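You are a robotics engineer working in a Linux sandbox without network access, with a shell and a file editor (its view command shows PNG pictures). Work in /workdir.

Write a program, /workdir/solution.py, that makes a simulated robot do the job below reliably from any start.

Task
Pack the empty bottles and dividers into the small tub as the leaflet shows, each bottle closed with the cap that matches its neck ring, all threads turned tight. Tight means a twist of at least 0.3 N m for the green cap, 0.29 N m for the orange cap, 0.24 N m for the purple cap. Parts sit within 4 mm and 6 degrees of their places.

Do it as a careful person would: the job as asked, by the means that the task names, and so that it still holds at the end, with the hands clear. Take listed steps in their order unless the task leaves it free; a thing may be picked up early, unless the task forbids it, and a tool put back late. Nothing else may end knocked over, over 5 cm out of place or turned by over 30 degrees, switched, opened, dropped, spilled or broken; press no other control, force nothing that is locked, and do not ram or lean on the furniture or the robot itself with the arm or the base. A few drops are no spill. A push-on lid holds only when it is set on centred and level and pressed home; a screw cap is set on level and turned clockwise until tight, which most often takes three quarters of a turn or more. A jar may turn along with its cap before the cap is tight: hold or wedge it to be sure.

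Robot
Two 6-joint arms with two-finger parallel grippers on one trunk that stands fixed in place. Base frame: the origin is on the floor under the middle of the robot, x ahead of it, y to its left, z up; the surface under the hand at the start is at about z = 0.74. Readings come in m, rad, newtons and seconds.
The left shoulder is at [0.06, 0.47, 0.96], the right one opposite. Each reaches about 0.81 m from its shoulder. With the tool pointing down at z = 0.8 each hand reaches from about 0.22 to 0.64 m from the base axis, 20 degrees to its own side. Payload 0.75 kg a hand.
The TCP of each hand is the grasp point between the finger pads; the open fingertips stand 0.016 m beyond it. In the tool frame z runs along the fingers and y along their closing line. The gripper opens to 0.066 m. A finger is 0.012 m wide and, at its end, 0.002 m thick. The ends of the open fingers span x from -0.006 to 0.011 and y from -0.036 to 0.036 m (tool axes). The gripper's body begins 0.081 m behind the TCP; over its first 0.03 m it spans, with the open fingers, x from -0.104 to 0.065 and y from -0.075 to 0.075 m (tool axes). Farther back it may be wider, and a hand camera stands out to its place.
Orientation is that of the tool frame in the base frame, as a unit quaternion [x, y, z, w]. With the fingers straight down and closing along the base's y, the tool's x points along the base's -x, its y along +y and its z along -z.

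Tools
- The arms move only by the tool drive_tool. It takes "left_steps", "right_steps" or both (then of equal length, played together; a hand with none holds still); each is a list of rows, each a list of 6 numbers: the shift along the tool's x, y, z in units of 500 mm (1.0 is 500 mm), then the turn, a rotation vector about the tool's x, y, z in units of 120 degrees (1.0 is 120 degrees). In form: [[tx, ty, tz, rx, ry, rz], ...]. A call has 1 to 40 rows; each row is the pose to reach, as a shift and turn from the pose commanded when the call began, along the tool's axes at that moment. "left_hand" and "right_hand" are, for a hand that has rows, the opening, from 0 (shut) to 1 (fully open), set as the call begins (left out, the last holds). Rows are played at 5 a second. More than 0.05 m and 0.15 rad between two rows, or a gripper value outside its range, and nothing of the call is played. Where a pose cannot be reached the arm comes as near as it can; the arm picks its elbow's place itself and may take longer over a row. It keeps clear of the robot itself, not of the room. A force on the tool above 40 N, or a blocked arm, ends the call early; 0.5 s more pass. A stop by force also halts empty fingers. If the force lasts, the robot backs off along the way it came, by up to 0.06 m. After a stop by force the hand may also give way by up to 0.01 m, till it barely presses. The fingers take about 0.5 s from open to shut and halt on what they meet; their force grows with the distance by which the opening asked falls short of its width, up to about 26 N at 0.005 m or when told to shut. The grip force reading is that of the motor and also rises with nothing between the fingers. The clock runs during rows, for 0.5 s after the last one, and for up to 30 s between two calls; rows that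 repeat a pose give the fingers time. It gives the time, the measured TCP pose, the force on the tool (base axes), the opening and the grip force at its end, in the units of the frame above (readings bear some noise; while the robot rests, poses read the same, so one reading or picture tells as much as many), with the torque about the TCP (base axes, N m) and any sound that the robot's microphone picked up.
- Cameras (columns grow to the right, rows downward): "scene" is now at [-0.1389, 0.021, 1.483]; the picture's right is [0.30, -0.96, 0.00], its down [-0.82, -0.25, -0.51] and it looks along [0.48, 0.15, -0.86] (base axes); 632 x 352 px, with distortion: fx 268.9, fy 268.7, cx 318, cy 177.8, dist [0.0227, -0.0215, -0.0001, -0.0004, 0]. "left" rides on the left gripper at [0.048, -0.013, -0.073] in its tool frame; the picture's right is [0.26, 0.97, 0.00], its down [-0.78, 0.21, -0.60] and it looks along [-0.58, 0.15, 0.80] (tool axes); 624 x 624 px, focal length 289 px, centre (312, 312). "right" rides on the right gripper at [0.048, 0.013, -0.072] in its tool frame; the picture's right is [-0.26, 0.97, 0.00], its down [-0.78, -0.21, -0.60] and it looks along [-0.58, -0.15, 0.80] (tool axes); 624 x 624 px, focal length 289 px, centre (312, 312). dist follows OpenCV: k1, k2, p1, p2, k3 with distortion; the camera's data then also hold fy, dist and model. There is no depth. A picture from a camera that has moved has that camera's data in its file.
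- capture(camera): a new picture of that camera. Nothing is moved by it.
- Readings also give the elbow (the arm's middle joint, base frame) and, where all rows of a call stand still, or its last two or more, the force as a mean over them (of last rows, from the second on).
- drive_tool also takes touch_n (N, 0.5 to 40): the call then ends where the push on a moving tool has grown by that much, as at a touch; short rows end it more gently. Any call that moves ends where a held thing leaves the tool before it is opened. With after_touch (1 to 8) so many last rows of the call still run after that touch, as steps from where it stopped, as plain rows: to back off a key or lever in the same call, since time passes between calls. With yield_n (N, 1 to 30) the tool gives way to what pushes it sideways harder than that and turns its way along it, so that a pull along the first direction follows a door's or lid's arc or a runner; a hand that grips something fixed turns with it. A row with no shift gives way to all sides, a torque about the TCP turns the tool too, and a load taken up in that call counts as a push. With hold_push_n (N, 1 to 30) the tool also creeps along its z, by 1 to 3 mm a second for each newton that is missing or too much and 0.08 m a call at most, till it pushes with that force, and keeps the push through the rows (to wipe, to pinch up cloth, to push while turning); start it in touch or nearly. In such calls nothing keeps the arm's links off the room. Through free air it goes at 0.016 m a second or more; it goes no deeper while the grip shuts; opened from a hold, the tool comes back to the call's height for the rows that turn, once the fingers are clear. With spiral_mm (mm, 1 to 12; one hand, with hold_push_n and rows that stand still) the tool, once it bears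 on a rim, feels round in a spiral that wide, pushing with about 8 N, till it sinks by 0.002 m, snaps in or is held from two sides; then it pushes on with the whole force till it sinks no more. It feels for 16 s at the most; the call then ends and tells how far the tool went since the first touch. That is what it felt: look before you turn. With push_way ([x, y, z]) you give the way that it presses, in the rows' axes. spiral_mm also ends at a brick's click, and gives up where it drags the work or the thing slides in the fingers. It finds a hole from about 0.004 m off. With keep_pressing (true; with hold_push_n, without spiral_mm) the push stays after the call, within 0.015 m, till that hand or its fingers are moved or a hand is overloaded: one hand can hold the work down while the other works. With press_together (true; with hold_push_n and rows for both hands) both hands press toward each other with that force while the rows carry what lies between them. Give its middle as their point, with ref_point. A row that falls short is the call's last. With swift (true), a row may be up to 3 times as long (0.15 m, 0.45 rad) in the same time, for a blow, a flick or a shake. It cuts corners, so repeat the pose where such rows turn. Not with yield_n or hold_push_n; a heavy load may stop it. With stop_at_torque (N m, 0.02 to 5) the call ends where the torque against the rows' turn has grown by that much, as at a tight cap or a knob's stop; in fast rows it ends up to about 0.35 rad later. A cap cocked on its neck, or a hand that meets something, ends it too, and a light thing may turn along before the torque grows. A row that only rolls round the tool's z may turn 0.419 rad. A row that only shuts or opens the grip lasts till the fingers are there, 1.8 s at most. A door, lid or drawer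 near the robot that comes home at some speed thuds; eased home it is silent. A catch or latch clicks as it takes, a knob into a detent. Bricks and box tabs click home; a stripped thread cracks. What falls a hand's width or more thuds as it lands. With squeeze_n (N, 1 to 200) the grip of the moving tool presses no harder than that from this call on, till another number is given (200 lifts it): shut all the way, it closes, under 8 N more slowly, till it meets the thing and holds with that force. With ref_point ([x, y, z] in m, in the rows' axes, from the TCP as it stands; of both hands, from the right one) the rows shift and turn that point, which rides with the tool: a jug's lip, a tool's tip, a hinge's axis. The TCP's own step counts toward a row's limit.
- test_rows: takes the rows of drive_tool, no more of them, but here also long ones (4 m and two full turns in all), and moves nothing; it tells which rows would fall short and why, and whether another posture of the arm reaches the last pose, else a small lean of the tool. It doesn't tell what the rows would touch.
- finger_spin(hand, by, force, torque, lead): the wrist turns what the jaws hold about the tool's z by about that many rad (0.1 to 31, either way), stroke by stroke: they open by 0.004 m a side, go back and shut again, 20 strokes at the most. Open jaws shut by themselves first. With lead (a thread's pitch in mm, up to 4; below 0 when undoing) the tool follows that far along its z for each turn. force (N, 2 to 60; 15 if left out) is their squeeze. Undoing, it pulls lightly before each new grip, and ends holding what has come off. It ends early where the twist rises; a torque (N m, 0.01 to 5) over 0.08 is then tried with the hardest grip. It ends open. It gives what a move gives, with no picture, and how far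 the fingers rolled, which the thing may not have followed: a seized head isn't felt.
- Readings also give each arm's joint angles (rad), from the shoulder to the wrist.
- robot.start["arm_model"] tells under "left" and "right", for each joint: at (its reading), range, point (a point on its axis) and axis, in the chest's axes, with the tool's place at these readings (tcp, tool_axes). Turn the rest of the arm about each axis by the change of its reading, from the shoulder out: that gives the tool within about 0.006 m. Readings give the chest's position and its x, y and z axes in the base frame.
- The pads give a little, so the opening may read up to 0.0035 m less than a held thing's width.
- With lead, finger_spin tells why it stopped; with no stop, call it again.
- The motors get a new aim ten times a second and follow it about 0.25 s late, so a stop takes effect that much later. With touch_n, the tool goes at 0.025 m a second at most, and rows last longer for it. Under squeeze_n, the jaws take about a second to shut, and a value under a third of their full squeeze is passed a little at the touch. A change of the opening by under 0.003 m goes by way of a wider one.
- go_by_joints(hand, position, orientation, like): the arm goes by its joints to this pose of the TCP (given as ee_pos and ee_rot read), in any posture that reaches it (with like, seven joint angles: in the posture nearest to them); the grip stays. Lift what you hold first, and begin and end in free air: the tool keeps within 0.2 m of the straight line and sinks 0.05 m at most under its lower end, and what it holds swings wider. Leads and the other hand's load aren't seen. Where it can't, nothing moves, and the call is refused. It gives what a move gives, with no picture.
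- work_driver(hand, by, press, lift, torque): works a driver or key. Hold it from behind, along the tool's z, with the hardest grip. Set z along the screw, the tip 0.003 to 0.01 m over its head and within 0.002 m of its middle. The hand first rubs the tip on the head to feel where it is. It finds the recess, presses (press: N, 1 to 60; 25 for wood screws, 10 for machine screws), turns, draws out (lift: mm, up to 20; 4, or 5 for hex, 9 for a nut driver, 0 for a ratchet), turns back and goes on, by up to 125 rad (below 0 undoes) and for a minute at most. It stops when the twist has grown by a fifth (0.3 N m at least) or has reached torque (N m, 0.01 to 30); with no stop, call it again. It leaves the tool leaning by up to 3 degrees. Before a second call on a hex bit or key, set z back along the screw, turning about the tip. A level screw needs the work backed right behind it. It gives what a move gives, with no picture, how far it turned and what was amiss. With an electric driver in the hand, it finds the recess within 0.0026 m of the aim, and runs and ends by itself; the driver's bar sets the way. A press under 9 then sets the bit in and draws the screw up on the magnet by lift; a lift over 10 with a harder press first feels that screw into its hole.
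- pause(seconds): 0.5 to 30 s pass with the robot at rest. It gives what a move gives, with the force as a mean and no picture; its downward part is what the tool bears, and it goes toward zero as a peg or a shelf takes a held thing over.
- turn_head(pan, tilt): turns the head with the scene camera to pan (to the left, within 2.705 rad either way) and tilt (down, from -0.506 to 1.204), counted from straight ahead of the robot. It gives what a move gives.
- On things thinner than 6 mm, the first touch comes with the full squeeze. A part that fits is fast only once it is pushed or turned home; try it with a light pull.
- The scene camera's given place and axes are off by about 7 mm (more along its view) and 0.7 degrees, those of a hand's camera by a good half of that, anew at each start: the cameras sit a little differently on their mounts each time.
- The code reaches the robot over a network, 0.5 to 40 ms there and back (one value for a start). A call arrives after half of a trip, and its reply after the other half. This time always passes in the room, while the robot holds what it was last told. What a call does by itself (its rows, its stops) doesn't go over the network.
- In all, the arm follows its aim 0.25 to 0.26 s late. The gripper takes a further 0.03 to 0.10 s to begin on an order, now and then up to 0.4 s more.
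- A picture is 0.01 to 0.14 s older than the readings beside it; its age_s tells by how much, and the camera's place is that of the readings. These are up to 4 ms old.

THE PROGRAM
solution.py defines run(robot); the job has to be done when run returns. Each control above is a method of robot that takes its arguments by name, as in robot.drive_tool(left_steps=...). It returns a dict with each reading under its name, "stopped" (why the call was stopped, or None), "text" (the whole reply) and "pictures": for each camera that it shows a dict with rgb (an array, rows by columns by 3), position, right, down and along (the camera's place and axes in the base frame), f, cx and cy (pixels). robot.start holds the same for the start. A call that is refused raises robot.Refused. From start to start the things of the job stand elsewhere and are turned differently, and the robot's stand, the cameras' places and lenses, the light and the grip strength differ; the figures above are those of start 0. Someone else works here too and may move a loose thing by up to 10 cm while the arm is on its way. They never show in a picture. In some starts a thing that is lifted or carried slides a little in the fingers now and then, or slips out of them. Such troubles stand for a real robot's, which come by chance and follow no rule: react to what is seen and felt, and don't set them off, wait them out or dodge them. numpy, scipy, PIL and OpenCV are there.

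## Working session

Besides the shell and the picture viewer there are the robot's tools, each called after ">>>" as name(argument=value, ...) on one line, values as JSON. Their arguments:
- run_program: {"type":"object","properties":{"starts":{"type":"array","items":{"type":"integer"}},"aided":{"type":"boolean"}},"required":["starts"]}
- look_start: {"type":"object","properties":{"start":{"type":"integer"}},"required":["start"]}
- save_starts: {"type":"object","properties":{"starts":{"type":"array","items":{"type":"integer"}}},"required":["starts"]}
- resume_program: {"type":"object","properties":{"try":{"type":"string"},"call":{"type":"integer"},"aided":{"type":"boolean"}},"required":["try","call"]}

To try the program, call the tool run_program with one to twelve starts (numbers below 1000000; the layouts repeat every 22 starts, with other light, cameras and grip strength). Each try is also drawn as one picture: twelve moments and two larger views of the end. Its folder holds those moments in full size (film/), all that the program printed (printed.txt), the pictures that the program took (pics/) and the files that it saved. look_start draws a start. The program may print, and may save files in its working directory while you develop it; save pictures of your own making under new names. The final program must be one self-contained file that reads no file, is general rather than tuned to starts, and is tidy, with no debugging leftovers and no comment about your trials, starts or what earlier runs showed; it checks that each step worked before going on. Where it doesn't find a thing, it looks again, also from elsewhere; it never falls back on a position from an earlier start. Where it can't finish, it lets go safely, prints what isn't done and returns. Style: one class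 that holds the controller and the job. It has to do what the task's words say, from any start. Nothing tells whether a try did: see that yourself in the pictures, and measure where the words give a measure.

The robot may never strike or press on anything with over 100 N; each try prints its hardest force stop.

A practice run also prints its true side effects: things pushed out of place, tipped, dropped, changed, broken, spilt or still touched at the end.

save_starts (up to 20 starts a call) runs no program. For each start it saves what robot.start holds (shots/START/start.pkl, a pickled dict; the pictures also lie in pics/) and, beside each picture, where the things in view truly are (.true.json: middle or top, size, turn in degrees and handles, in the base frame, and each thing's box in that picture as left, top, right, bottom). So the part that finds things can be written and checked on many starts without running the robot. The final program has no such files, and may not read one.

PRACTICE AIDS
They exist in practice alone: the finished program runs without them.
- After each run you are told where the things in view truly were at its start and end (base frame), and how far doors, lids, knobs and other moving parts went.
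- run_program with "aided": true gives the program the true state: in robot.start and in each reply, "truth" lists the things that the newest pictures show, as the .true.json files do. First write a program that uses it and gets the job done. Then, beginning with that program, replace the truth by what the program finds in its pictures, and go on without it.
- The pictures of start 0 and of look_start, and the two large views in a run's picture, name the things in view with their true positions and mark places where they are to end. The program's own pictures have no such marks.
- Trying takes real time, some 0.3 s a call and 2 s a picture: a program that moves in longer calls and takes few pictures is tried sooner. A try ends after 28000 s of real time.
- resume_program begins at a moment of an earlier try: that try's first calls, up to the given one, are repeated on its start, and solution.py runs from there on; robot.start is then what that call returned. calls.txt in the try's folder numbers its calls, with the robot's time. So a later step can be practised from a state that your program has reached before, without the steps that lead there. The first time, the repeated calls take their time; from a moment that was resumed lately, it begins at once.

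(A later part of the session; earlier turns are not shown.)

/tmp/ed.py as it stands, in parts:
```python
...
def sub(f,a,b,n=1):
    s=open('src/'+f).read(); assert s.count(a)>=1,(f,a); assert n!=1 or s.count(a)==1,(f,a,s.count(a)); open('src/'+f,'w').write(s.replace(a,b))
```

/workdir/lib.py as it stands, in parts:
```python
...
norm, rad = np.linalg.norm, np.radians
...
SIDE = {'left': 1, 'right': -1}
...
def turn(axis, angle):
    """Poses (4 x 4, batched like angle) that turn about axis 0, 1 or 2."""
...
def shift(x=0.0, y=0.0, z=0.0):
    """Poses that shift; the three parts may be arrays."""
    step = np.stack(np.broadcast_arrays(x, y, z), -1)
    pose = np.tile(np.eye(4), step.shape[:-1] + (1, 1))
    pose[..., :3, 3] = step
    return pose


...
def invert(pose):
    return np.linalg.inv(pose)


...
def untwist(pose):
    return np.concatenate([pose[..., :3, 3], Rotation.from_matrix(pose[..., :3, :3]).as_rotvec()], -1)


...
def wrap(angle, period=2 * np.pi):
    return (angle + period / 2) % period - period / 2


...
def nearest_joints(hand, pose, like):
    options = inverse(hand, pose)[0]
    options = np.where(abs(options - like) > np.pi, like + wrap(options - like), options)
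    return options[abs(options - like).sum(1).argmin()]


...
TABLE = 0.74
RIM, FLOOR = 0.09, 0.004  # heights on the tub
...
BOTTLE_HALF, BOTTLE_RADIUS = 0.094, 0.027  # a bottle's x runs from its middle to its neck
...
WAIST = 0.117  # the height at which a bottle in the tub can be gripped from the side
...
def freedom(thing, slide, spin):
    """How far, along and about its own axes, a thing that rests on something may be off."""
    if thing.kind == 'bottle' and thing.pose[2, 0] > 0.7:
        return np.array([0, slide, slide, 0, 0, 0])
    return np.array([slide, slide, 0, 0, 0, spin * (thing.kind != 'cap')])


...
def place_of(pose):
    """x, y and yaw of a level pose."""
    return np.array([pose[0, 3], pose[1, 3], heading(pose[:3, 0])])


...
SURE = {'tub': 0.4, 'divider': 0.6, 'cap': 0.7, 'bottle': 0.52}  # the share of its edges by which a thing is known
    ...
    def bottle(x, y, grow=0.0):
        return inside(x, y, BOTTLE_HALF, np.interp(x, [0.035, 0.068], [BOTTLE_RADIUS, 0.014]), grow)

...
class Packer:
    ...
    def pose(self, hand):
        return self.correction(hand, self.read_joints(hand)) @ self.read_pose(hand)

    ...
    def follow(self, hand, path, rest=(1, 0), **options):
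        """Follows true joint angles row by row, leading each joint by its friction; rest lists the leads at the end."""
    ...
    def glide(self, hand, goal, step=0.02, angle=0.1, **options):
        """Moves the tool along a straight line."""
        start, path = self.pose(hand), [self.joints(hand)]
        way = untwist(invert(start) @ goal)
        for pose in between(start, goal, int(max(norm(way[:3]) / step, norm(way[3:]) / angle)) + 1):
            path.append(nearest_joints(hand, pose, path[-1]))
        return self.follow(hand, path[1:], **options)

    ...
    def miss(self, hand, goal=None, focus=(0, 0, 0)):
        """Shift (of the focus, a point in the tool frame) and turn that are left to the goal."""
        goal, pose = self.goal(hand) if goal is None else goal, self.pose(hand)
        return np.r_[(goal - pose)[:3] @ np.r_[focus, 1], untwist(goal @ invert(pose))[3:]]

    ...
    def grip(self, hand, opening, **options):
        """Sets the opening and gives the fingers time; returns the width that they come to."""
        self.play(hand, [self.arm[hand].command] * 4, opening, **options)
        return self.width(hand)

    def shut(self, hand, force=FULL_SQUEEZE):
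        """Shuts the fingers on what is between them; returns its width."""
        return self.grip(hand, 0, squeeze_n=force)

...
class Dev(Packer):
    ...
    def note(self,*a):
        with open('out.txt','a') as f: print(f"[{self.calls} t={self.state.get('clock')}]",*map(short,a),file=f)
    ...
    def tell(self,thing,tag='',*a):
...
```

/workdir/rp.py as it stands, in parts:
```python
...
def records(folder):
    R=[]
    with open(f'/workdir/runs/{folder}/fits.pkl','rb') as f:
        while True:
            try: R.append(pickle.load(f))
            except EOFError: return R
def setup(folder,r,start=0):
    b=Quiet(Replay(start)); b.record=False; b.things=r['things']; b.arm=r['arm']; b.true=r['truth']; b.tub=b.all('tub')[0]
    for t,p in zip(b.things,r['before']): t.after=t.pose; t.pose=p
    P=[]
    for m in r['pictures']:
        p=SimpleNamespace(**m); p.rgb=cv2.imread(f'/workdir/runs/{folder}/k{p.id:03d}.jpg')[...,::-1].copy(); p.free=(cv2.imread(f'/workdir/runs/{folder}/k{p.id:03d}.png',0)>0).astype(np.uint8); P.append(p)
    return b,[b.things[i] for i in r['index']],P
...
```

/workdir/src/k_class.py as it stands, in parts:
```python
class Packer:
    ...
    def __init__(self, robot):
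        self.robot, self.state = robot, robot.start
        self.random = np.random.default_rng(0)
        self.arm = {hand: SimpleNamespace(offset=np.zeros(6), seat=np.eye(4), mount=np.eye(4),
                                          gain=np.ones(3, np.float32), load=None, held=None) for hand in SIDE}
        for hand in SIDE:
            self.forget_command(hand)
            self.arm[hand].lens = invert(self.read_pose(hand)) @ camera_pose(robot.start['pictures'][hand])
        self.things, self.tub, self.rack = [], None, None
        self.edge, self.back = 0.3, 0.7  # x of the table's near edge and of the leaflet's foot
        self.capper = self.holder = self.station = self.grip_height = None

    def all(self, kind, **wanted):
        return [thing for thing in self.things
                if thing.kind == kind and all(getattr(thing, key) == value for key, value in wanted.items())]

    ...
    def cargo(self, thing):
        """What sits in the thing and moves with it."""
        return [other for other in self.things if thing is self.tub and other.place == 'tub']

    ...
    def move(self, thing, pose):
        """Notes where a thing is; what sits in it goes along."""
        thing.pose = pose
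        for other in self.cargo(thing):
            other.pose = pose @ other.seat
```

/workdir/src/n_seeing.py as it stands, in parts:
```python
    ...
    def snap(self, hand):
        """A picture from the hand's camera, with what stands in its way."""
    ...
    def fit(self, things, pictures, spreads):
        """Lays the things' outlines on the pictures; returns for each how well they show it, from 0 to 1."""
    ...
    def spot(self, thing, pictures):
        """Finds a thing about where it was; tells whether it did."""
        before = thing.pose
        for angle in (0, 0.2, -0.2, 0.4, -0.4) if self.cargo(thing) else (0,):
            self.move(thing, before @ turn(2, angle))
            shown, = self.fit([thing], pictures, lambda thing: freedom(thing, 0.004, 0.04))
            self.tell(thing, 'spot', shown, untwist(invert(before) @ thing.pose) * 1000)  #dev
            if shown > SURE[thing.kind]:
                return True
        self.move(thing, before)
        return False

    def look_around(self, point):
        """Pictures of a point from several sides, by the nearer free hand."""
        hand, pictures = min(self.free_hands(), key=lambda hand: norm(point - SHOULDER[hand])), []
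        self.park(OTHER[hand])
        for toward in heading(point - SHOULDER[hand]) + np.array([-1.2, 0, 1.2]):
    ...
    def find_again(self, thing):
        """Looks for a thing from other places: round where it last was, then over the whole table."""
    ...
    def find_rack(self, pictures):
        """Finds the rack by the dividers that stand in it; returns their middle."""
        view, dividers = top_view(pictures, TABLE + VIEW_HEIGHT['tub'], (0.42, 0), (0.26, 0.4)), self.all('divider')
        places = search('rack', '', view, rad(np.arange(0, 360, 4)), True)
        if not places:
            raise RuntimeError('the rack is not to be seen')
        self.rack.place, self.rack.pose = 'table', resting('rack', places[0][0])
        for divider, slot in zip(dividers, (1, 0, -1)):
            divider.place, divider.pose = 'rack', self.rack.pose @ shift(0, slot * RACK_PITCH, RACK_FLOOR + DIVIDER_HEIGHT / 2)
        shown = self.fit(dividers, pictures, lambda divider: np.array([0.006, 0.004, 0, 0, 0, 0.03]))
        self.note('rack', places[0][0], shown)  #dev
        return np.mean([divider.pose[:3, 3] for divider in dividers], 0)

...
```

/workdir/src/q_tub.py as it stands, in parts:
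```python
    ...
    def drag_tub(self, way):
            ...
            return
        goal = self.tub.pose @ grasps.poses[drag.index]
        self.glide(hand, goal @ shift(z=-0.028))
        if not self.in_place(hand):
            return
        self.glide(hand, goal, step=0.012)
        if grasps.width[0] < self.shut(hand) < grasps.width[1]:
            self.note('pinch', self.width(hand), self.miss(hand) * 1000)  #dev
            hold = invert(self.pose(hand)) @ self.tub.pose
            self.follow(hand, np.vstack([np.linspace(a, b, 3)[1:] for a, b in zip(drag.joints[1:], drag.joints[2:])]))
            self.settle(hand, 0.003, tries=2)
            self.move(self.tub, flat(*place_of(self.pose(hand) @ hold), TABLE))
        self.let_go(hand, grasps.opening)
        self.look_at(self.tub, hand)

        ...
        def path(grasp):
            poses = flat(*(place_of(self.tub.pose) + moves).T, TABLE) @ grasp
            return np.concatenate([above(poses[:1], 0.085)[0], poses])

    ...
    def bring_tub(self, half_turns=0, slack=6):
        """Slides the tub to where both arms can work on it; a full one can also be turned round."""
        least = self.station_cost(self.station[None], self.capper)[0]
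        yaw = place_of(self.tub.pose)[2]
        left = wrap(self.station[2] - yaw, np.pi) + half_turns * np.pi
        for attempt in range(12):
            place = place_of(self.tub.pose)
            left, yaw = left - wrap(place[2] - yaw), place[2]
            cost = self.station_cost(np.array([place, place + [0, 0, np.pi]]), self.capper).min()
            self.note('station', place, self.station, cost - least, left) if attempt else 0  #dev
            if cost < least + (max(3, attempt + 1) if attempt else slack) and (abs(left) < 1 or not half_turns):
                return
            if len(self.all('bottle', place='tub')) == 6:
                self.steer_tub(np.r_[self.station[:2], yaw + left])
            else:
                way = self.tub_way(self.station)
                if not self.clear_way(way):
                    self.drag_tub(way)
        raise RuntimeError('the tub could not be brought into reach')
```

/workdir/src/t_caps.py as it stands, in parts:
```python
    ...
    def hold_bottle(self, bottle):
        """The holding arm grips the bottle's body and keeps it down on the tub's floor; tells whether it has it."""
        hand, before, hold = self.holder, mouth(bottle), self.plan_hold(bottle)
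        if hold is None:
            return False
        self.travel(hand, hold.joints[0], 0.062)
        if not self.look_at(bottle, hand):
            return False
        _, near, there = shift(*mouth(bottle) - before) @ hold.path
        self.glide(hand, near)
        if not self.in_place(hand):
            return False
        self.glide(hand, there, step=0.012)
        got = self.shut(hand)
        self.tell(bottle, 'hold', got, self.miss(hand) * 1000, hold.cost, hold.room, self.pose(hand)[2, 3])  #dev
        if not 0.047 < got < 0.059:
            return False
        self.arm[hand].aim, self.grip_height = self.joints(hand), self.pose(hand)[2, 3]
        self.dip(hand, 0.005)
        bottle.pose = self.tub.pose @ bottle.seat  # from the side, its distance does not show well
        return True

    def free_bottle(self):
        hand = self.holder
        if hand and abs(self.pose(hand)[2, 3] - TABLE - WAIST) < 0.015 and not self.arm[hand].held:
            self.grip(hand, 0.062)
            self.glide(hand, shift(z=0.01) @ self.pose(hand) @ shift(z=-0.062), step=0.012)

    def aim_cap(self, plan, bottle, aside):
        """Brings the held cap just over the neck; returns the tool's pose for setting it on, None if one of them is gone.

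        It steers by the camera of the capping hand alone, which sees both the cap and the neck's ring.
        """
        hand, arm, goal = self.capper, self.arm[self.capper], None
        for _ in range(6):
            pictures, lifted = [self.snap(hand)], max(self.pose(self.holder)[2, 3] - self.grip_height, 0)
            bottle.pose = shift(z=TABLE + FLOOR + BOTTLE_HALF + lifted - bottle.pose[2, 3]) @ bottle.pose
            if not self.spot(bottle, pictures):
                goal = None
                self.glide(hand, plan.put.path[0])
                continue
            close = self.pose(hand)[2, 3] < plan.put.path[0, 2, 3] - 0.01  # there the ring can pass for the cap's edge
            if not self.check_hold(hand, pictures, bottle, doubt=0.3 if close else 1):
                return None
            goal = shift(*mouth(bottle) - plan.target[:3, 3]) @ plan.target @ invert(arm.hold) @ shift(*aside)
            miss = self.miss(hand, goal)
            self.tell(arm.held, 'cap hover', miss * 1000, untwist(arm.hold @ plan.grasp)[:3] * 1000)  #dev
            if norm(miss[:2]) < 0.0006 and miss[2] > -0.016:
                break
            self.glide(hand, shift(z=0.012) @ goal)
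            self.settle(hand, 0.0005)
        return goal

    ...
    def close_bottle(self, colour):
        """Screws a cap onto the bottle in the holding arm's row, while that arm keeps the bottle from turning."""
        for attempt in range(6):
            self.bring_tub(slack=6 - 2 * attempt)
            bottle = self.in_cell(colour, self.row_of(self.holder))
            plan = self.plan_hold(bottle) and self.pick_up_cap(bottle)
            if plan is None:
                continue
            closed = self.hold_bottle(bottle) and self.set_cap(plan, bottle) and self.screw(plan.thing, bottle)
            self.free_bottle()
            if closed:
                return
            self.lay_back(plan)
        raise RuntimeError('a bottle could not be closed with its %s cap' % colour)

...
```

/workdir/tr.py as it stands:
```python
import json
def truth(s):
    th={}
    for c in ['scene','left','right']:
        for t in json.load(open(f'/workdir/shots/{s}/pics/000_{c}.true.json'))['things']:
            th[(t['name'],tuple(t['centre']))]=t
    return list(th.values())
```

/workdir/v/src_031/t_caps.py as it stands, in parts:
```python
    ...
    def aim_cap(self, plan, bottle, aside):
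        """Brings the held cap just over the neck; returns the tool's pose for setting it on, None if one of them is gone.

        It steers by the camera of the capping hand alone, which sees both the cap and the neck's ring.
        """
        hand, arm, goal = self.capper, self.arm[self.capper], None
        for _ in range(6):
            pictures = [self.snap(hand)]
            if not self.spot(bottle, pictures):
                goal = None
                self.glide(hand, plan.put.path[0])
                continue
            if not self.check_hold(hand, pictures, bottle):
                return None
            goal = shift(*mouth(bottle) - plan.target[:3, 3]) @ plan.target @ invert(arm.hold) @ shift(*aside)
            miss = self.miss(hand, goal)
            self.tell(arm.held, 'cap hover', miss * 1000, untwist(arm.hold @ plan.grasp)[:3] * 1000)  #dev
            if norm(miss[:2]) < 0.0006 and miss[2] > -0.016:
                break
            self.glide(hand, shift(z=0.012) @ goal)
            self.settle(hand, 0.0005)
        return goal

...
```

```bash
cd /workdir && cp -r src v/src_033 && cat /tmp/ed.py && cat > /tmp/e1.py <<'E'
exec(open('/tmp/ed.py').read())
sub('k_class.py','self.station = self.grip_height = None','self.station = self.bottle_grip = None')
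sub('t_caps.py','''        got = self.shut(hand)
        self.tell(bottle, 'hold', got, self.miss(hand) * 1000, hold.cost, hold.room, self.pose(hand)[2, 3])  #dev
        if not 0.047 < got < 0.059:
            return False
        self.arm[hand].aim, self.grip_height = self.joints(hand), self.pose(hand)[2, 3]
''','''        got, self.bottle_grip = self.shut(hand), self.pose(hand)
        self.tell(bottle, 'hold', got, self.miss(hand) * 1000, hold.cost, hold.room, self.pose(hand)[2, 3])  #dev
        if not 0.047 < got < 0.059:
            return False
        self.arm[hand].aim = self.joints(hand)
''')
sub('t_caps.py','''    def free_bottle(self):
        hand = self.holder
        if hand and abs(self.pose(hand)[2, 3] - TABLE - WAIST) < 0.015 and not self.arm[hand].held:
            self.grip(hand, 0.062)
            self.glide(hand, shift(z=0.01) @ self.pose(hand) @ shift(z=-0.062), step=0.012)
''','''    def lift_of_bottle(self):
        """How far the bottle in the holding hand has been drawn up from the tub's floor."""
        return max(self.pose(self.holder)[2, 3] - self.bottle_grip[2, 3], 0)

    def free_bottle(self):
        """The holding hand lets go, after it has set a bottle down that the other hand drew up with it."""
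        hand = self.holder
        if self.bottle_grip is not None:
            self.note('free', self.lift_of_bottle())  #dev
            if self.lift_of_bottle() > 0.008:
                self.glide(hand, self.bottle_grip, step=0.008)
            self.bottle_grip = None
            self.grip(hand, 0.062)
            self.glide(hand, shift(z=0.01) @ self.pose(hand) @ shift(z=-0.062), step=0.012)
''')
sub('t_caps.py','''            pictures, lifted = [self.snap(hand)], max(self.pose(self.holder)[2, 3] - self.grip_height, 0)
            bottle.pose = shift(z=TABLE + FLOOR + BOTTLE_HALF + lifted - bottle.pose[2, 3]) @ bottle.pose
''','''            pictures = [self.snap(hand)]
            bottle.pose = shift(z=TABLE + FLOOR + BOTTLE_HALF + self.lift_of_bottle() - bottle.pose[2, 3]) @ bottle.pose
''')
sub('t_caps.py','''            self.bring_tub(slack=6 - 2 * attempt)
''','''            if attempt:
                self.find_again(self.tub)
            self.bring_tub(slack=15 - 4 * attempt)
''')
sub('q_tub.py','''            hold = invert(self.pose(hand)) @ self.tub.pose
            self.follow(hand, np.vstack([np.linspace(a, b, 3)[1:] for a, b in zip(drag.joints[1:], drag.joints[2:])]))
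''','''            hold = invert(self.pose(hand)) @ self.tub.pose
            held_up = shift(z=max(-self.miss(hand)[2] - 0.004, 0))  # a leaning finger may rest on the rim
            joints = [nearest_joints(hand, held_up @ pose, like) for pose, like in zip(drag.path[1:], drag.joints[1:])]
            self.follow(hand, np.vstack([np.linspace(a, b, 3)[1:] for a, b in zip(joints, joints[1:])]))
''')
sub('q_tub.py','''        yaw = place_of(self.tub.pose)[2]
        left = wrap(self.station[2] - yaw, np.pi) + half_turns * np.pi
''','''        yaw, full = place_of(self.tub.pose)[2], len(self.all('bottle', place='tub')) == 6
        left = wrap(self.station[2] - yaw, np.pi) - SIDE[self.capper] * half_turns * np.pi
''')
sub('q_tub.py','''            if cost < least + (max(3, attempt + 1) if attempt else slack) and (abs(left) < 1 or not half_turns):
                return
            if len(self.all('bottle', place='tub')) == 6:
''','''            if attempt:
                slack = max(3, 3 * attempt - 1 if full else attempt + 1)
            if cost < least + slack and (abs(left) < 1 or not half_turns):
                return
            if full:
''')
sub('n_seeing.py','''        before = thing.pose
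        for angle in (0, 0.2, -0.2, 0.4, -0.4) if self.cargo(thing) else (0,):
            self.move(thing, before @ turn(2, angle))
            shown, = self.fit([thing], pictures, lambda thing: freedom(thing, 0.004, 0.04))
            self.tell(thing, 'spot', shown, untwist(invert(before) @ thing.pose) * 1000)  #dev
            if shown > SURE[thing.kind]:
                return True
        self.move(thing, before)
        return False
''','''        before, best, starts = thing.pose, (SURE[thing.kind], thing.pose), [(0, 0.004)]
        if self.cargo(thing):
            starts += [(angle, 0.008) for angle in (0.1, -0.1, 0.25, -0.25, 0.4, -0.4)]
        for angle, slide in starts:
            self.move(thing, before @ turn(2, angle))
            shown, = self.fit([thing], pictures, lambda thing: freedom(thing, slide, 0.04))
            self.tell(thing, 'spot', shown, untwist(invert(before) @ thing.pose) * 1000)  #dev
            if shown > best[0]:
                best = shown, thing.pose
            if shown > SURE[thing.kind] + 0.15:
                break
        self.move(thing, best[1])
        return thing.pose is not before
''')
E
python3 /tmp/e1.py && python3 build.py dev && cat > sp.py <<'E'
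# replay of the loaded tub's spots
from rp import *
import glob,lib
np.set_printoptions(precision=1,suppress=True,linewidth=200)
S=[]
for f in sorted(glob.glob('runs/0'+sys.argv[1])):
    f=f.split('/')[1]; R=records(f); last=None
    for r in R:
        th=r['things'][r['index'][0]]
        if len(r['index'])!=1 or th.kind!='tub' or not any(t.place=='tub' for t in r['things']) or r['call']==last: continue
        last=r['call']; S.append(r['shown'][0])
        if r['shown'][0]>0.55: continue
        b,things,P=setup(f,r); u=[t for t in r['truth'] if t['name'].endswith('tub')]
        if not u: continue
        u=u[0]; err=lambda p:np.r_[(p[:2,3]-u['centre'][:2])*1000,np.degrees(wrap(place_of(p)[2]-rad(u['yaw']),np.pi))]
        old=err(things[0].after); before=err(things[0].pose); sh=[]; fit=b.fit; b.fit=lambda *a:(sh.append(fit(*a)),sh[-1])[1]
        ok=b.spot(b.tub,P); print(f[4:],r['call'],len(P),'before',before,'old %.2f'%r['shown'][0],old,'new',ok,'%.2f'%max(sh)[0],len(sh),err(b.tub.pose),flush=True)
print(len(S),np.percentile(S,[1,5,10,25,50,90])*100)
E
time python3 sp.py '3[13]_*'
```

```text
import re
def sub(f,a,b,n=1):
    s=open('src/'+f).read(); assert s.count(a)>=1,(f,a); assert n!=1 or s.count(a)==1,(f,a,s.count(a)); open('src/'+f,'w').write(s.replace(a,b))
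start19 307 2 before [4.3 5.2 0.6] old 0.44 [3.6 5.7 0.6] new True 0.52 7 [-0.6  5.3 -1.7]
start19 363 2 before [-1.5 10.7 -0.7] old 0.48 [-4.3 10.9  1.1] new True 0.50 7 [-5.1 10.9  2.4]
start19 388 2 before [-4.2  8.8  0.3] old 0.50 [-4.7  8.4  0.4] new True 0.53 7 [-4.1  8.1  0.4]
start19 397 2 before [-4.4  8.2  0.3] old 0.55 [-4.   8.2  0.5] new True 0.55 7 [-4.4  8.4  0.5]
start19 805 2 before [-4.6  9.9  1. ] old 0.42 [-6.2  8.9  0.6] new True 0.42 7 [-6.4  8.9  0.6]
start19 810 2 before [-7.6  9.7  1.2] old 0.39 [-7.   9.2  0.6] new True 0.46 7 [-7.8  9.5  1.7]
start19 813 2 before [-6.4 10.1  1. ] old 0.50 [-7.5  9.   1.1] new True 0.49 7 [-7.5  9.1  1.1]
start19 818 2 before [-6.7  9.1  1.6] old 0.53 [-6.3  8.1  1.1] new True 0.55 3 [-5.2  7.7  0.4]
start19 821 2 before [-6.   9.4  0.7] old 0.51 [-6.5  8.4  0.6] new True 0.55 7 [-2.4  7.  -1.9]
start19 824 2 before [-7.   9.2  1.1] old 0.52 [-6.7  8.4  0.8] new True 0.54 7 [-6.8  8.6  0.8]
start19 1158 1 before [24.3  8.6 34.7] old 0.10 [34.9  4.3 38.4] new False 0.21 7 [24.3  8.6 34.7]
start19 1171 3 before [24.3  8.6 34.7] old 0.24 [30.6  7.4 32.6] new True 0.47 7 [11.7  2.5  8. ]
start35 317 2 before [3.  1.5 0.3] old 0.53 [3.3 1.8 0.2] new True 0.50 7 [3.  2.3 1.2]
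start35 390 2 before [3.5 2.2 0.3] old 0.34 [3.5 2.  0.2] new False 0.30 7 [3.5 2.2 0.3]
start48 431 2 before [-0.2 -0.9 -0.2] old 0.42 [-1.5 -0.3 -0.4] new False 0.37 7 [-0.2 -0.9 -0.2]
start49 296 2 before [ 1.6 -2.2  0.1] old 0.46 [ 1.3 -2.2  0.5] new True 0.46 7 [ 1.4 -2.1  0.5]
start54 389 2 before [1.2 4.6 0.9] old 0.54 [1.4 4.4 1. ] new True 0.51 7 [1.4 4.3 1. ]
start54 468 2 before [0.9 6.  1.1] old 0.47 [0.8 5.2 1.5] new True 0.47 7 [0.8 5.2 1.5]
start58 285 2 before [8.9 3.4 0.6] old 0.55 [8.9 3.  0.5] new True 0.63 5 [ 8.8  2.7 -0.5]
start58 431 2 before [9.  3.2 0.5] old 0.47 [7.9 3.4 0.3] new False 0.38 7 [9.  3.2 0.5]
start60 570 2 before [-0.2 -3.2 -0.9] old 0.48 [-0.1 -4.1 -0.7] new True 0.46 7 [-0.1 -4.1 -0.7]
start61 396 2 before [ 1.  -0.5 -0.7] old 0.52 [ 1.1 -1.  -0.6] new True 0.52 7 [ 1.2 -1.  -0.6]
start61 461 2 before [ 1.2 -0.4 -0.7] old 0.36 [ 0.7 -0.5 -0.3] new False 0.27 7 [ 1.2 -0.4 -0.7]
start72 795 1 before [ 5.  10.4 11.9] old 0.37 [-4.6  3.4  3.9] new True 0.87 3 [-7.3  1.5 -0.2]
start72 811 1 before [ 5.9  9.3 12.7] old 0.30 [-3.9 15.6  8.3] new True 0.82 3 [-6.9  0.5 -0.5]
start72 824 3 before [ 5.9  9.3 12.7] old 0.43 [4.1 5.5 8.9] new True 0.83 3 [-5.8 -1.  -0.2]
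start81 749 1 before [10.3 11.   8.9] old 0.37 [ 4.9  8.6 10. ] new True 0.81 3 [-2.3  3.4  0.4]
start81 757 1 before [10.9 10.7  8.9] old 0.40 [ 5.2  9.1 10.2] new True 0.78 1 [-1.9  5.2  1.4]
start81 789 1 before [21.6  4.2 34.9] old 0.13 [29.8  2.6 37.6] new False 0.18 7 [21.6  4.2 34.9]
start81 802 3 before [21.6  4.2 34.9] old 0.18 [19.3  6.2 30.4] new True 0.44 7 [12.5  1.7 10.6]
start81 806 1 before [13.3  1.8 10.7] old 0.50 [ 1.7 -1.9  5.6] new True 0.81 3 [-2.5  0.1  1. ]
916 [39.3 64.  72.7 79.3 83.9 92.4]
real	0m22.068s
user	0m39.680s
sys	0m0.175s
```

```bash
cd /workdir && cat > /tmp/e2.py <<'E'
exec(open('/tmp/ed.py').read())
sub('n_seeing.py','''        """Finds a thing about where it was; tells whether it did."""
        before, best, starts = thing.pose, (SURE[thing.kind], thing.pose), [(0, 0.004)]
        if self.cargo(thing):
            starts += [(angle, 0.008) for angle in (0.1, -0.1, 0.25, -0.25, 0.4, -0.4)]
        for angle, slide in starts:
            self.move(thing, before @ turn(2, angle))
            shown, = self.fit([thing], pictures, lambda thing: freedom(thing, slide, 0.04))
            self.tell(thing, 'spot', shown, untwist(invert(before) @ thing.pose) * 1000)  #dev
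            if shown > best[0]:
                best = shown, thing.pose
            if shown > SURE[thing.kind] + 0.15:
                break
        self.move(thing, best[1])
        return thing.pose is not before
''','''        """Finds a thing about where it was; tells whether it did. A loaded tub may have turned, if it shows clearly so."""
        before = found = thing.pose
        for angle in (0, 0.1, -0.1, 0.25, -0.25, 0.4, -0.4) if self.cargo(thing) else (0,):
            self.move(thing, before @ turn(2, angle))
            shown, = self.fit([thing], pictures, lambda thing: freedom(thing, 0.008 if angle else 0.004, 0.04))
            self.tell(thing, 'spot', shown, untwist(invert(before) @ thing.pose) * 1000)  #dev
            if shown > SURE[thing.kind] + 0.25:
                return True
            if shown > SURE[thing.kind] and not angle:
                found = thing.pose
        self.move(thing, found)
        return found is not before
''')
E
python3 /tmp/e2.py && python3 build.py dev && sed -i 's/>0.55: continue/>0.65: continue/' sp.py && python3 sp.py '3[13]_*' | awk '{print}' | cut -c1-130 | tail -60
```

```text
start19 307 2 before [4.3 5.2 0.6] old 0.44 [3.6 5.7 0.6] new True 0.52 7 [4.9 4.9 0.5]
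start19 363 2 before [-1.5 10.7 -0.7] old 0.48 [-4.3 10.9  1.1] new True 0.50 7 [-4.1 11.   1.1]
start19 384 2 before [-4.3 10.9  1.1] old 0.62 [-4.1  9.3  0.3] new True 0.62 7 [-4.8  9.6  0.3]
start19 388 2 before [-4.2  8.8  0.3] old 0.50 [-4.7  8.4  0.4] new True 0.53 7 [-5.   8.5  0.4]
start19 397 2 before [-4.4  8.2  0.3] old 0.55 [-4.   8.2  0.5] new True 0.55 7 [-5.2  8.8  0.5]
start19 410 2 before [-4.   8.2  0.5] old 0.64 [5.4 5.8 0.4] new True 0.69 1 [5.3 5.8 0.4]
start19 472 2 before [5.  6.  0.3] old 0.62 [5.8 5.5 0.3] new True 0.68 3 [5.8 5.4 0.2]
start19 640 2 before [-0.3  6.8  0.6] old 0.63 [5.7 6.  0.4] new True 0.63 7 [5.8 5.9 0.4]
start19 672 2 before [6.  5.9 0.4] old 0.60 [3.6 7.4 0.7] new True 0.62 7 [2.9 7.8 0.8]
start19 757 2 before [-0.8 13.2  3. ] old 0.64 [-2.   6.4  0.4] new True 0.64 7 [-1.4  5.9  0.4]
start19 802 2 before [-2.5  6.3 -0.3] old 0.55 [-3.8 10.1  0.8] new True 0.61 7 [-4.  10.2  0.8]
start19 805 2 before [-4.6  9.9  1. ] old 0.42 [-6.2  8.9  0.6] new True 0.42 7 [-6.4  8.9  0.6]
start19 810 2 before [-7.6  9.7  1.2] old 0.39 [-7.   9.2  0.6] new True 0.46 7 [-7.   9.2  0.6]
start19 813 2 before [-6.4 10.1  1. ] old 0.50 [-7.5  9.   1.1] new True 0.49 7 [-7.4  9.1  1. ]
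start19 818 2 before [-6.7  9.1  1.6] old 0.53 [-6.3  8.1  1.1] new True 0.55 7 [-6.4  8.2  1.1]
start19 821 2 before [-6.   9.4  0.7] old 0.51 [-6.5  8.4  0.6] new True 0.55 7 [-6.5  8.5  0.6]
start19 824 2 before [-7.   9.2  1.1] old 0.52 [-6.7  8.4  0.8] new True 0.54 7 [-6.8  8.6  0.8]
start19 1158 1 before [24.3  8.6 34.7] old 0.10 [34.9  4.3 38.4] new False 0.21 7 [24.3  8.6 34.7]
start19 1171 3 before [24.3  8.6 34.7] old 0.24 [30.6  7.4 32.6] new False 0.47 7 [24.3  8.6 34.7]
start19 1175 1 before [14.2  3.3  9.4] old 0.60 [1.3 1.6 1. ] new True 0.78 3 [ 0.7  1.1 -0.5]
start35 258 2 before [2.4 1.7 0.4] old 0.57 [2.8 1.6 0.2] new True 0.67 5 [ 3.3  2.1 -0.6]
start35 317 2 before [3.  1.5 0.3] old 0.53 [3.3 1.8 0.2] new True 0.50 7 [3.3 1.8 0.3]
start35 390 2 before [3.5 2.2 0.3] old 0.34 [3.5 2.  0.2] new False 0.30 7 [3.5 2.2 0.3]
start46 304 2 before [4.5 2.5 0.2] old 0.65 [4.3 2.3 0.2] new True 0.70 1 [4.3 2.4 0.2]
start48 354 2 before [-0.1 -0.1 -0.1] old 0.59 [-1.1 -0.3 -0.2] new True 0.56 7 [-1.  -0.3 -0.2]
start48 431 2 before [-0.2 -0.9 -0.2] old 0.42 [-1.5 -0.3 -0.4] new False 0.37 7 [-0.2 -0.9 -0.2]
start49 296 2 before [ 1.6 -2.2  0.1] old 0.46 [ 1.3 -2.2  0.5] new True 0.46 7 [ 1.4 -2.1  0.5]
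start49 352 2 before [ 1.6 -2.1  0.7] old 0.65 [ 1.3 -0.5  0.6] new True 0.59 7 [ 1.3 -0.5  0.5]
start54 389 2 before [1.2 4.6 0.9] old 0.54 [1.4 4.4 1. ] new True 0.51 7 [1.4 4.3 1. ]
start54 468 2 before [0.9 6.  1.1] old 0.47 [0.8 5.2 1.5] new True 0.47 7 [0.8 5.2 1.5]
start55 289 2 before [ 1.5 -3.9 -0.6] old 0.56 [ 1.6 -2.3 -0.5] new True 0.59 7 [ 1.5 -2.2 -0.5]
start55 364 2 before [ 1.5 -4.7 -0.8] old 0.65 [ 0.9 -4.6 -0.8] new True 0.59 7 [ 1.5 -4.3 -0.8]
start58 179 1 before [10.3  1.9  0.9] old 0.65 [10.6  3.1  0.3] new True 0.65 7 [10.6  3.1  0.3]
start58 285 2 before [8.9 3.4 0.6] old 0.55 [8.9 3.  0.5] new True 0.63 7 [8.9 3.  0.5]
start58 348 2 before [8.8 2.4 0.5] old 0.57 [8.3 2.6 0.4] new True 0.57 7 [8.3 2.5 0.4]
start58 431 2 before [9.  3.2 0.5] old 0.47 [7.9 3.4 0.3] new False 0.38 7 [9.  3.2 0.5]
start58 472 2 before [6.6 2.9 0.1] old 0.64 [6.8 2.6 0.4] new True 0.64 7 [6.8 2.6 0.4]
start58 979 1 before [19.9 10.6  8.3] old 0.55 [9.3 7.3 3.2] new True 0.87 3 [7.1 4.8 0.7]
start60 492 2 before [ 0.6 -2.7 -0.8] old 0.56 [ 0.9 -3.7 -0.9] new True 0.56 7 [ 1.1 -3.6 -0.9]
start60 570 2 before [-0.2 -3.2 -0.9] old 0.48 [-0.1 -4.1 -0.7] new True 0.46 7 [-0.  -4.2 -0.7]
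start61 396 2 before [ 1.  -0.5 -0.7] old 0.52 [ 1.1 -1.  -0.6] new True 0.52 7 [ 1.1 -1.  -0.6]
start61 461 2 before [ 1.2 -0.4 -0.7] old 0.36 [ 0.7 -0.5 -0.3] new False 0.27 7 [ 1.2 -0.4 -0.7]
start72 795 1 before [ 5.  10.4 11.9] old 0.37 [-4.6  3.4  3.9] new True 0.87 3 [-7.3  1.5 -0.2]
start72 811 1 before [ 5.9  9.3 12.7] old 0.30 [-3.9 15.6  8.3] new True 0.82 3 [-6.9  0.5 -0.5]
start72 824 3 before [ 5.9  9.3 12.7] old 0.43 [4.1 5.5 8.9] new True 0.83 3 [-5.8 -1.  -0.2]
start73 289 2 before [ 5.8 -0.1 -0.5] old 0.65 [ 4.5  0.3 -0.2] new True 0.55 7 [ 4.4  0.3 -0.2]
start81 749 1 before [10.3 11.   8.9] old 0.37 [ 4.9  8.6 10. ] new True 0.81 3 [-2.3  3.4  0.4]
start81 757 1 before [10.9 10.7  8.9] old 0.40 [ 5.2  9.1 10.2] new True 0.78 1 [-1.9  5.2  1.4]
start81 781 1 before [10.2 10.1  9.5] old 0.61 [-2.6  5.8  3.3] new True 0.82 3 [-1.9  3.3  1.3]
start81 789 1 before [21.6  4.2 34.9] old 0.13 [29.8  2.6 37.6] new False 0.18 7 [21.6  4.2 34.9]
start81 802 3 before [21.6  4.2 34.9] old 0.18 [19.3  6.2 30.4] new False 0.44 7 [21.6  4.2 34.9]
start81 806 1 before [13.3  1.8 10.7] old 0.50 [ 1.7 -1.9  5.6] new True 0.81 3 [-2.5  0.1  1. ]
start84 253 2 before [1.3 5.5 0.2] old 0.62 [2.1 5.5 0. ] new True 0.69 4 [3.1 4.7 1.4]
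916 [39.3 64.  72.7 79.3 83.9 92.4]
```

```bash
cd /workdir && cat pt.sh t/p6.py | head -40; cat plan_test.py | head -70
```

```text
(OMP_NUM_THREADS=1 python3 plan_test.py "${2:-range(11)}" "$(cat $1)" > v/pa.txt 2>&1 &
OMP_NUM_THREADS=1 python3 plan_test.py "${3:-range(11,22)}" "$(cat $1)" > v/pb.txt 2>&1; wait); cat v/pa.txt v/pb.txt
b.choose_sides()
b.things.sort(key=lambda t:-t.pose[0,3] if t.kind=='divider' else -9)
try: b.pack_dividers(); b.pack_bottles(); b.close_bottles(); b.centre_bottles()
except RuntimeError: print([f.name for f in traceback.extract_tb(sys.exc_info()[2])],b.log[-3:]); raise
finally: print('  asides',sum(l.startswith('aside') for l in b.log),'drags',sum(l.startswith('drag') for l in b.log),[l[6:] for l in b.log if l.startswith(('route'))],'holds',max([float(l.split()[1]) for l in b.log if l.startswith('hold')],default=0))
import sys; from lib import *
from tr import truth
import lay
class Refused(Exception): pass
class Fake:
    """kinematic stand-in: rows are reached exactly"""
    Refused=Refused
    def __init__(s,start):
        r=pickle.load(open(f'/workdir/shots/{start}/start.pkl','rb')); s.start=dict(r); s.start['text']=''; s.st=dict(s.start); s.cmd={}
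        s.q={h:np.delete(r[h+'_joint angles'],2) for h in SIDE}; s.cmd={h:forward(h,s.q[h]) for h in SIDE}; s.owner=None
    def put(s,h):
        a=s.owner.arm[h]; q=a.aim if np.abs(a.aim-s.q[h]).max()<9 else s.q[h]; T=forward(h,q); s.q[h]=q
        s.st=dict(s.st); s.st[h+'_joint angles']=list(np.insert(q,2,0)); s.st[h+'_ee_pos']=list(T[:3,3]); s.st[h+'_ee_rot']=list(Rotation.from_matrix(T[:3,:3]).as_quat()); return s.st
    def go_by_joints(s,hand,**k): s.st['clock']+=2; return s.put(hand)
    def drive_tool(s,**k):
        h='left' if 'left_steps' in k else 'right'; s.st['clock']+=0.5+0.2*len(k[h+'_steps'])
        if h+'_hand' in k: s.st[h+'_gripper_width']=max(k[h+'_hand']*0.066,s.owner.expect if k[h+'_hand']==0 else 0)
        return s.put(h)
class Offline(Dev):
    expect=0.002
    def look_at(self,thing,*a): return True
    def snap(self,hand): return None
    def spot(self,*a): return True
    def fit(self,things,*a): return [1]*len(things)
    def trace(self,*a): pass
    def tell(self,*a):
        if a[1]=="hold": self.holdcost=a[4]
    def yaws(self): return ""
    def checkpoint(self,*a): pass
    def roll(self,*a,**k):
        self.fakewrist=getattr(self,"fakewrist",0)+(4 if k.get("stop_at_torque") else 0); return False
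    def wrist(self): return getattr(self,"fakewrist",0)
    def tighten(self,w): return w
    def note(self,*a):

        if a[0] not in('lower','take','pinch'): self.log.append(' '.join(str(np.round(x,3) if isinstance(x,(float,np.ndarray)) else x) for x in a))
    def take(self,plan,*a):
        self.expect=np.mean(plan.grasps.width); r=super().take(plan,*a); self.expect=0.002; return r
    def hold_bottle(self,b):
        self.expect=0.052; r=super().hold_bottle(b); self.log.append("hold %.1f"%self.holdcost); self.expect=0.002; return r
EDGE={0:.245,3:.27,4:.25,6:.25,8:.255,12:.24,14:.31,15:.21,17:.255,18:.305,19:.235,21:.22}
def make_one(s,cls=None):
    f=Fake(s); b=(cls or Offline)(f); f.owner=b; b.robot=Counting(f,b); b.log=[]; b.truth_world(truth(s))
    b.edge=EDGE.get(s,b.all('divider',sort='long')[0].pose[0,3]-0.14); b.back=b.edge+0.48
    return b
def picture(b,tag):
    im=np.full((395,624,3),255,np.uint8); px=lay.px
    cv2.line(im,px((b.edge,1)),px((b.edge,-1)),(0,0,0)); cv2.line(im,px((b.back,1)),px((b.back,-1)),(0,0,0))
    for t in b.things:
        col={'green':(0,160,0),'orange':(0,120,255),'purple':(160,0,160)}.get(t.sort,(255,0,0))
        if t.kind=='tub': cv2.polylines(im,[np.array([px(p) for p in carry(t.pose,np.array([[1,1,0],[1,-1,0],[-1,-1,0],[-1,1,0]])*[*TUB_HALF,0])])],True,(0,0,0))
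        else:
            for x,y,z,r in placed_balls(t,t.pose): cv2.circle(im,px((x,y)),int(r*416),col)
    cv2.putText(im,tag,(5,20),0,0.6,(0,0,0)); return im[60:360]
if __name__=='__main__':
    I=[]
    for s in eval(sys.argv[1]):
        b=make_one(s); t00=time.time(); err=''
        try: exec(sys.argv[2])
        except RuntimeError as e: err=str(e)
        print(s,b.capper,b.station,'calls',b.calls,'t',round(b.state['clock']),'cpu',round(time.time()-t00),err)
        if len(sys.argv)>3: print('   '+'\n   '.join(b.log))
        I.append(picture(b,f'{s} {err}'))
    while len(I)%3: I.append(I[0]*0)
    cv2.imwrite('v/a.png',np.vstack([np.hstack(I[i:i+3]) for i in range(0,len(I),3)]))
```

```bash
cd /workdir && cat > /tmp/e3.py <<'E'
exec(open('/tmp/ed.py').read())
sub('n_seeing.py','''        shown = self.fit(dividers, pictures, lambda divider: np.array([0.006, 0.004, 0, 0, 0, 0.03]))
        self.note('rack', places[0][0], shown)  #dev
''','''        self.fit(dividers, pictures, lambda divider: np.array([0.006, 0.004, 0, 0, 0, 0.03]))
''')
E
python3 /tmp/e3.py; cp solution.py /tmp/dev_solution.py; python3 build.py final; cp solution.py /tmp/final.py; wc solution.py; awk '{ if (length($0)>120) n++; if (length($0)>130) print FNR": "length($0) } END {print n" lines >120"}' solution.py | tr '\n' ' '; cat > lint.py <<'E'
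import ast,sys,re,collections
src=open(sys.argv[1]).read(); T=ast.parse(src)
words=collections.Counter(re.findall(r'[A-Za-z_]\w*',src))
print('once:',[w for w in {n.name for n in ast.walk(T) if isinstance(n,ast.FunctionDef)}|{t.id for n in T.body if isinstance(n,ast.Assign) for t in ast.walk(n) if isinstance(t,ast.Name) and isinstance(t.ctx,ast.Store)}|{n.attr for n in ast.walk(T) if isinstance(n,ast.Attribute) and isinstance(n.ctx,ast.Store)} if words[w]==1])
for f in ast.walk(T):
    if isinstance(f,ast.FunctionDef):
        st={n.id for n in ast.walk(f) if isinstance(n,ast.Name) and isinstance(n.ctx,ast.Store)}|{a.arg for a in f.args.args}
        ld={n.id for n in ast.walk(f) if isinstance(n,ast.Name) and isinstance(n.ctx,ast.Load)}
        if st-ld-{'_','self'}: print(f.name,'unused',st-ld-{'_','self'})
print('no doc:',[f.name for f in ast.walk(T) if isinstance(f,ast.FunctionDef) and not ast.get_docstring(f)])
meths={f.name for c in T.body if isinstance(c,ast.ClassDef) for f in c.body if isinstance(f,ast.FunctionDef)}
attrs={n.attr for n in ast.walk(T) if isinstance(n,ast.Attribute) and isinstance(n.ctx,ast.Store)}
print('undefined:',{n.attr for n in ast.walk(T) if isinstance(n,ast.Attribute) and isinstance(n.value,ast.Name) and n.value.id=='self'}-meths-attrs)
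E
python3 lint.py solution.py; python3 build.py dev t/full.py; (time bash pt.sh t/p6.py) 2>&1 | cut -c1-170
```

```text
  2102  13457 113017 solution.py
481: 131 639: 142 748: 133 1537: 131 1603: 136 2009: 133 46 lines >120 once: ['__init__']
cap_blobs unused {'count'}
clearance unused {'wrist'}
give_up unused {'thing'}
no doc: ['invert', 'untwist', 'wrap', 'heading', 'forward', 'nearest_joints', 'rod', 'mouth', 'solids_of', 'placed_balls', 'body_grasps', 'neck_grasps', 'cap_grasps', 'camera_pose', 'unit', 'project', 'colours_at', 'corners', 'run', 'at', 'inside', 'around', 'disc', 'bottle', 'label', 'rim', 'dividers', 'sheet', '__init__', 'all', 'free_hands', 'read_joints', 'joints', 'read_pose', 'pose', 'goal', 'width', 'arm_solids', 'park', 'camera', 'survey_pictures', 'pack_dividers', 'pack_bottles', 'do_job', 'run', 'rate', 'raised', 'opened', 'path']
undefined: set()
  asides 11 drags 1 [] holds 3.9
0 right [ 0.38   -0.175   0.4538] calls 512 t 1094 cpu 10 
  asides 11 drags 2 [] holds 2.4
1 right [ 0.42   -0.2     0.4538] calls 526 t 1122 cpu 9 
  asides 10 drags 1 [] holds 3.8
2 right [ 0.385  -0.175   0.4538] calls 479 t 1047 cpu 9 
  asides 10 drags 1 [] holds 3.4
3 left [0.39   0.175  2.6878] calls 474 t 1021 cpu 9 
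  asides 10 drags 1 [] holds 3.9
4 left [0.38   0.175  2.6878] calls 482 t 1044 cpu 8 
  asides 11 drags 1 ["3 -0.0 ['close_bottle', 'hold_bottle', 'hold_bottle']", "3 -0.0 ['bring_tub', 'steer_tub', 'park']", "3 -0.0 ['close_bottle', 'hold_bottle', 'hold_b
5 right [ 0.41   -0.195   0.5061] calls 517 t 1118 cpu 16 
  asides 11 drags 2 [] holds 3.9
6 left [0.38   0.175  2.6878] calls 505 t 1084 cpu 10 
  asides 9 drags 1 [] holds 3.9
7 left [0.38   0.18   2.6878] calls 465 t 1002 cpu 7 
  asides 10 drags 1 [] holds 3.8
8 left [0.385  0.175  2.6878] calls 482 t 1025 cpu 8 
  asides 9 drags 1 [] holds 3.9
9 right [ 0.38   -0.175   0.4538] calls 469 t 1014 cpu 8 
  asides 9 drags 1 [] holds 3.9
10 right [ 0.38   -0.175   0.4538] calls 473 t 1023 cpu 8 
  asides 10 drags 1 [] holds 4.5
11 right [ 0.38   -0.195   0.4014] calls 480 t 1042 cpu 9 
  asides 11 drags 1 [] holds 3.8
12 right [ 0.38   -0.175   0.4538] calls 499 t 1070 cpu 9 
  asides 9 drags 1 ["5 -0.001 ['put_aside', 'take', 'take']"] holds 3.9
13 left [0.38   0.175  2.6878] calls 473 t 1000 cpu 10 
  asides 9 drags 1 ["3 -0.0 ['take', 'take', 'park']"] holds 3.7
14 left [0.41   0.18   2.6354] calls 475 t 1030 cpu 9 
  asides 9 drags 1 [] holds 3.9
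15 left [0.38   0.175  2.6878] calls 469 t 1002 cpu 8 
  asides 11 drags 1 [] holds 3.9
16 right [ 0.38   -0.175   0.4538] calls 506 t 1087 cpu 9 
  asides 9 drags 1 ["5 -0.003 ['pick_up_bottle', 'take', 'take']"] holds 3.8
17 right [ 0.385  -0.175   0.4538] calls 493 t 1077 cpu 11 
  asides 11 drags 2 [] holds 3.4
18 right [ 0.405  -0.18    0.5061] calls 523 t 1135 cpu 11 
  asides 10 drags 1 [] holds 3.9
19 left [0.38   0.175  2.6878] calls 477 t 1039 cpu 9 
  asides 10 drags 1 [] holds 3.1
20 right [ 0.395  -0.175   0.5061] calls 510 t 1100 cpu 10 
  asides 8 drags 1 [] holds 6.8
21 left [0.37   0.185  2.7402] calls 466 t 1005 cpu 8 

real	1m43.223s
user	3m23.297s
sys	0m1.574s
```

```bash
cd /workdir && for f in src/[a-y]*.py; do awk -v f=$(basename $f) 'length($0)>120 && !/#dev$/ {print f":"FNR": "$0}' $f; done
```

```text
b_things.py:16:     'divider': np.array([0.003, 0.001, 0.003, 0.004, 0.035, 0.004]), 'bottle': np.array([0.003, 0.0015, 0.005, 0, 0.05, 0.015]),
b_things.py:59:         return [block(pose @ shift(*(side * (WALL + 0.002) * axis), RIM / 2), [*np.where(axis, 0.004, TUB_HALF), RIM / 2])
b_things.py:77:         return np.array([[x, y, 0.012, 0.012] for x in np.linspace(-0.026, 0.026, 4) for y in np.linspace(-0.042, 0.042, 5)])
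b_things.py:80:     return np.array([[x, 0, 0, 0.028] for x in np.linspace(-0.068, 0.035, 6)] + [[0.06, 0, 0, 0.018], [0.08, 0, 0, 0.015]])
b_things.py:158:         poses.append(turn(2, quarter * np.pi / 2) @ shift(along, depth, RIM - 0.009) @ tool(0, pitch, roll) @ shift(z=-0.007))
c_pictures.py:11: FINGERTIP = np.array([[8.6, 32.5, 16], [-1.4, 32.5, 16], [-11, 34.7, -15], [15.3, 45, -15]]) / 1000  # corners, when open
c_pictures.py:39:     view, free = SimpleNamespace(pose=lens, focal=picture.focal, centre=picture.centre), np.zeros(picture.rgb.shape[:2], np.uint8)
c_pictures.py:138:         vertices = vertices[cv2.convexHull((local[:, :2] / np.maximum(depth, 0.005)).astype(np.float32), returnPoints=False)[:, 0]]
c_pictures.py:158:         middle, (inner, outer) = at(amount, 0, width / 4), (at(amount, side * 0.9 * width, width / 4) for side in (-1, 1))
c_pictures.py:203:         moves = np.vstack([leaders, leaders[random.integers(len(leaders), size=count)] + random.normal(0, scatter, (count, 6))])
c_pictures.py:232:     match, tinted, out = (np.concatenate([getattr(sight, key) for sight in sights]) for key in ('match', 'tinted', 'out'))
d_search.py:57:         return 0.14, [(view.lines, around(rim, -0.006, 0), lambda x, y: around(rim, -0.015, 0.009)(x, y) & ~around(rim, -0.009, 0.003)(x, y))]
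d_search.py:80:     return [(np.array([*view.points[i, j, :2], best_yaw[i, j]]), best[i, j]) for i, j in zip(rows[order], columns[order])]
k_class.py:30:         things = [thing for thing in self.things if thing.place not in ('hand', 'lost') and id(thing) not in map(id, skip)]
m_motion.py:46:             rows += list(between(start, end, int(max(norm(step[:3]) / 0.048, norm(step[3:]) / (0.41 if rolls_only else 0.145))) + 1))
m_motion.py:146:         return all(self.jump(hand, joints) for joints in np.linspace(start, goal, int(abs(goal - start).max() / 0.9) + 2)[1:])
n_seeing.py:161:         """Finds a thing about where it was; tells whether it did. A loaded tub may have turned, if it shows clearly so."""
n_seeing.py:196:             found = bool(pictures) and self.locate(loose, top_view(pictures, height, loose.pose[:2, 3], (0.24, 0.24)), pictures)
n_seeing.py:256:             divider.place, divider.pose = 'rack', self.rack.pose @ shift(0, slot * RACK_PITCH, RACK_FLOOR + DIVIDER_HEIGHT / 2)
n_seeing.py:272:         self.leaflet, self.rack, self.tub = make('leaflet', '', 'lost'), make('rack', '', 'lost'), make('tub', 'small', 'lost')
n_seeing.py:273:         self.things = [self.leaflet, self.rack, self.tub] + [make('divider', sort, 'lost') for sort in ('long', 'short', 'short')]
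n_seeing.py:285:         foot = search('leaflet', '', low, rad(np.arange(-20, 21, 2)), (abs(x - self.edge - 0.48) < 0.1) & (abs(y) < 0.25))
n_seeing.py:290:             if thing.place == 'lost' and self.locate(thing, {'cap': low, 'bottle': middle, 'tub': high}[thing.kind], pictures):
p_handling.py:16:                                    spin=variants[pick.index] @ invert(variants[0]), targets=targets, target_cost=target_cost,
p_handling.py:17:                                    seats=invert(self.tub.pose) @ targets, landing=shift(*np.vstack([landing, np.zeros(3)]).T))
p_handling.py:94:         """Looks whether a cap that was let go at the low pose stayed; one that clings to a finger is wiped off there."""
p_handling.py:182:                 plan = plan or self.plan_carry([hand], thing, grasps, *self.free_spots(thing, hand, keep_out, taker or hand),
p_handling.py:194:         """Sends the other hand to where its camera sees the held thing come down, and how it pivots between the pads."""
p_handling.py:264:             shown, = self.fit([thing], pictures, lambda thing: 0.0007 * np.repeat([1, 0], 3) + freedom(thing, PLAY[thing.kind], 0))
q_tub.py:13:         cost = ((np.maximum(near - 0.51, 0) / 0.01) ** 2 + (np.maximum(far - 0.69, 0) / 0.015) ** 2 + (askew / 0.12) ** 2
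q_tub.py:14:                 + (np.maximum(0.15 - rack, 0) / 0.008) ** 2 + (np.maximum(self.edge + 0.13 - places[:, 0], 0) / 0.015) ** 2)
q_tub.py:39:         axes = [start[0] + step * np.arange(-28, 20), start[1] + step * np.arange(-38, 39), start[2] + np.arange(turns) * np.pi / turns]
q_tub.py:45:         loose = [placed_balls(thing, thing.pose) for thing in self.all('bottle', place='table') + self.all('cap', place='table')]
q_tub.py:57:         graph = sparse.csr_matrix((np.concatenate(lengths), (np.concatenate(tails), np.concatenate(heads))), (toll.size,) * 2)
q_tub.py:58:         first, last = (index.flat[(norm(places[..., :2] - end[:2], axis=-1) + abs(wrap(places[..., 2] - end[2], np.pi))).argmin()]
q_tub.py:75:         inside = gap(carry(poses[:, 0], balls[:, :3]), [solid for thing in cargo for solid in solids_of(thing)]) - balls[:, 3]
q_tub.py:78:             options = [self.choose(hand, paths[:, :count + 1], cost, grasps.opening, solids) for hand in self.free_hands()]
q_tub.py:120:         paddle = self.choose(self.capper, paths, 0, PADDLE_WIDTH, []) or self.choose(self.holder, paths, 0, PADDLE_WIDTH, [])
r_dividers.py:5:         targets = self.tub.pose @ flat(slot * RIB, 0, abs(slot) * np.pi / 2 + np.array([0, np.pi]), FLOOR + DIVIDER_HEIGHT / 2)
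s_bottles.py:10:         return next((bottle for bottle in self.all('bottle', sort=colour, place='tub') if bottle.seat[1, 3] * row > 0), None)
t_caps.py:70:         """Brings the held cap just over the neck; returns the tool's pose for setting it on, None if one of them is gone.
t_caps.py:127:         """Takes a new, square grip of the cap on the bottle, with the wrist wound like this; tells whether it has it."""
u_finish.py:4:         """Looks at the packed tub from several sides; returns each cap that shows, with the way to the middle of its cell."""
u_finish.py:15:         shown = self.fit([self.tub] + caps, pictures, lambda thing: SETTLED if thing is self.tub else [0.003, 0.003, 0.001, 0, 0, 0])
u_finish.py:49:         """The bottles have play in their cells: those off the middle are set right. Tells whether all are seen there."""
u_finish.py:82:                 spot = np.c_[x, y, 0 * x + TABLE + 0.02][gap(np.c_[x, y, 0 * x + TABLE + 0.02], self.solids()[1:]).argmax()]
```

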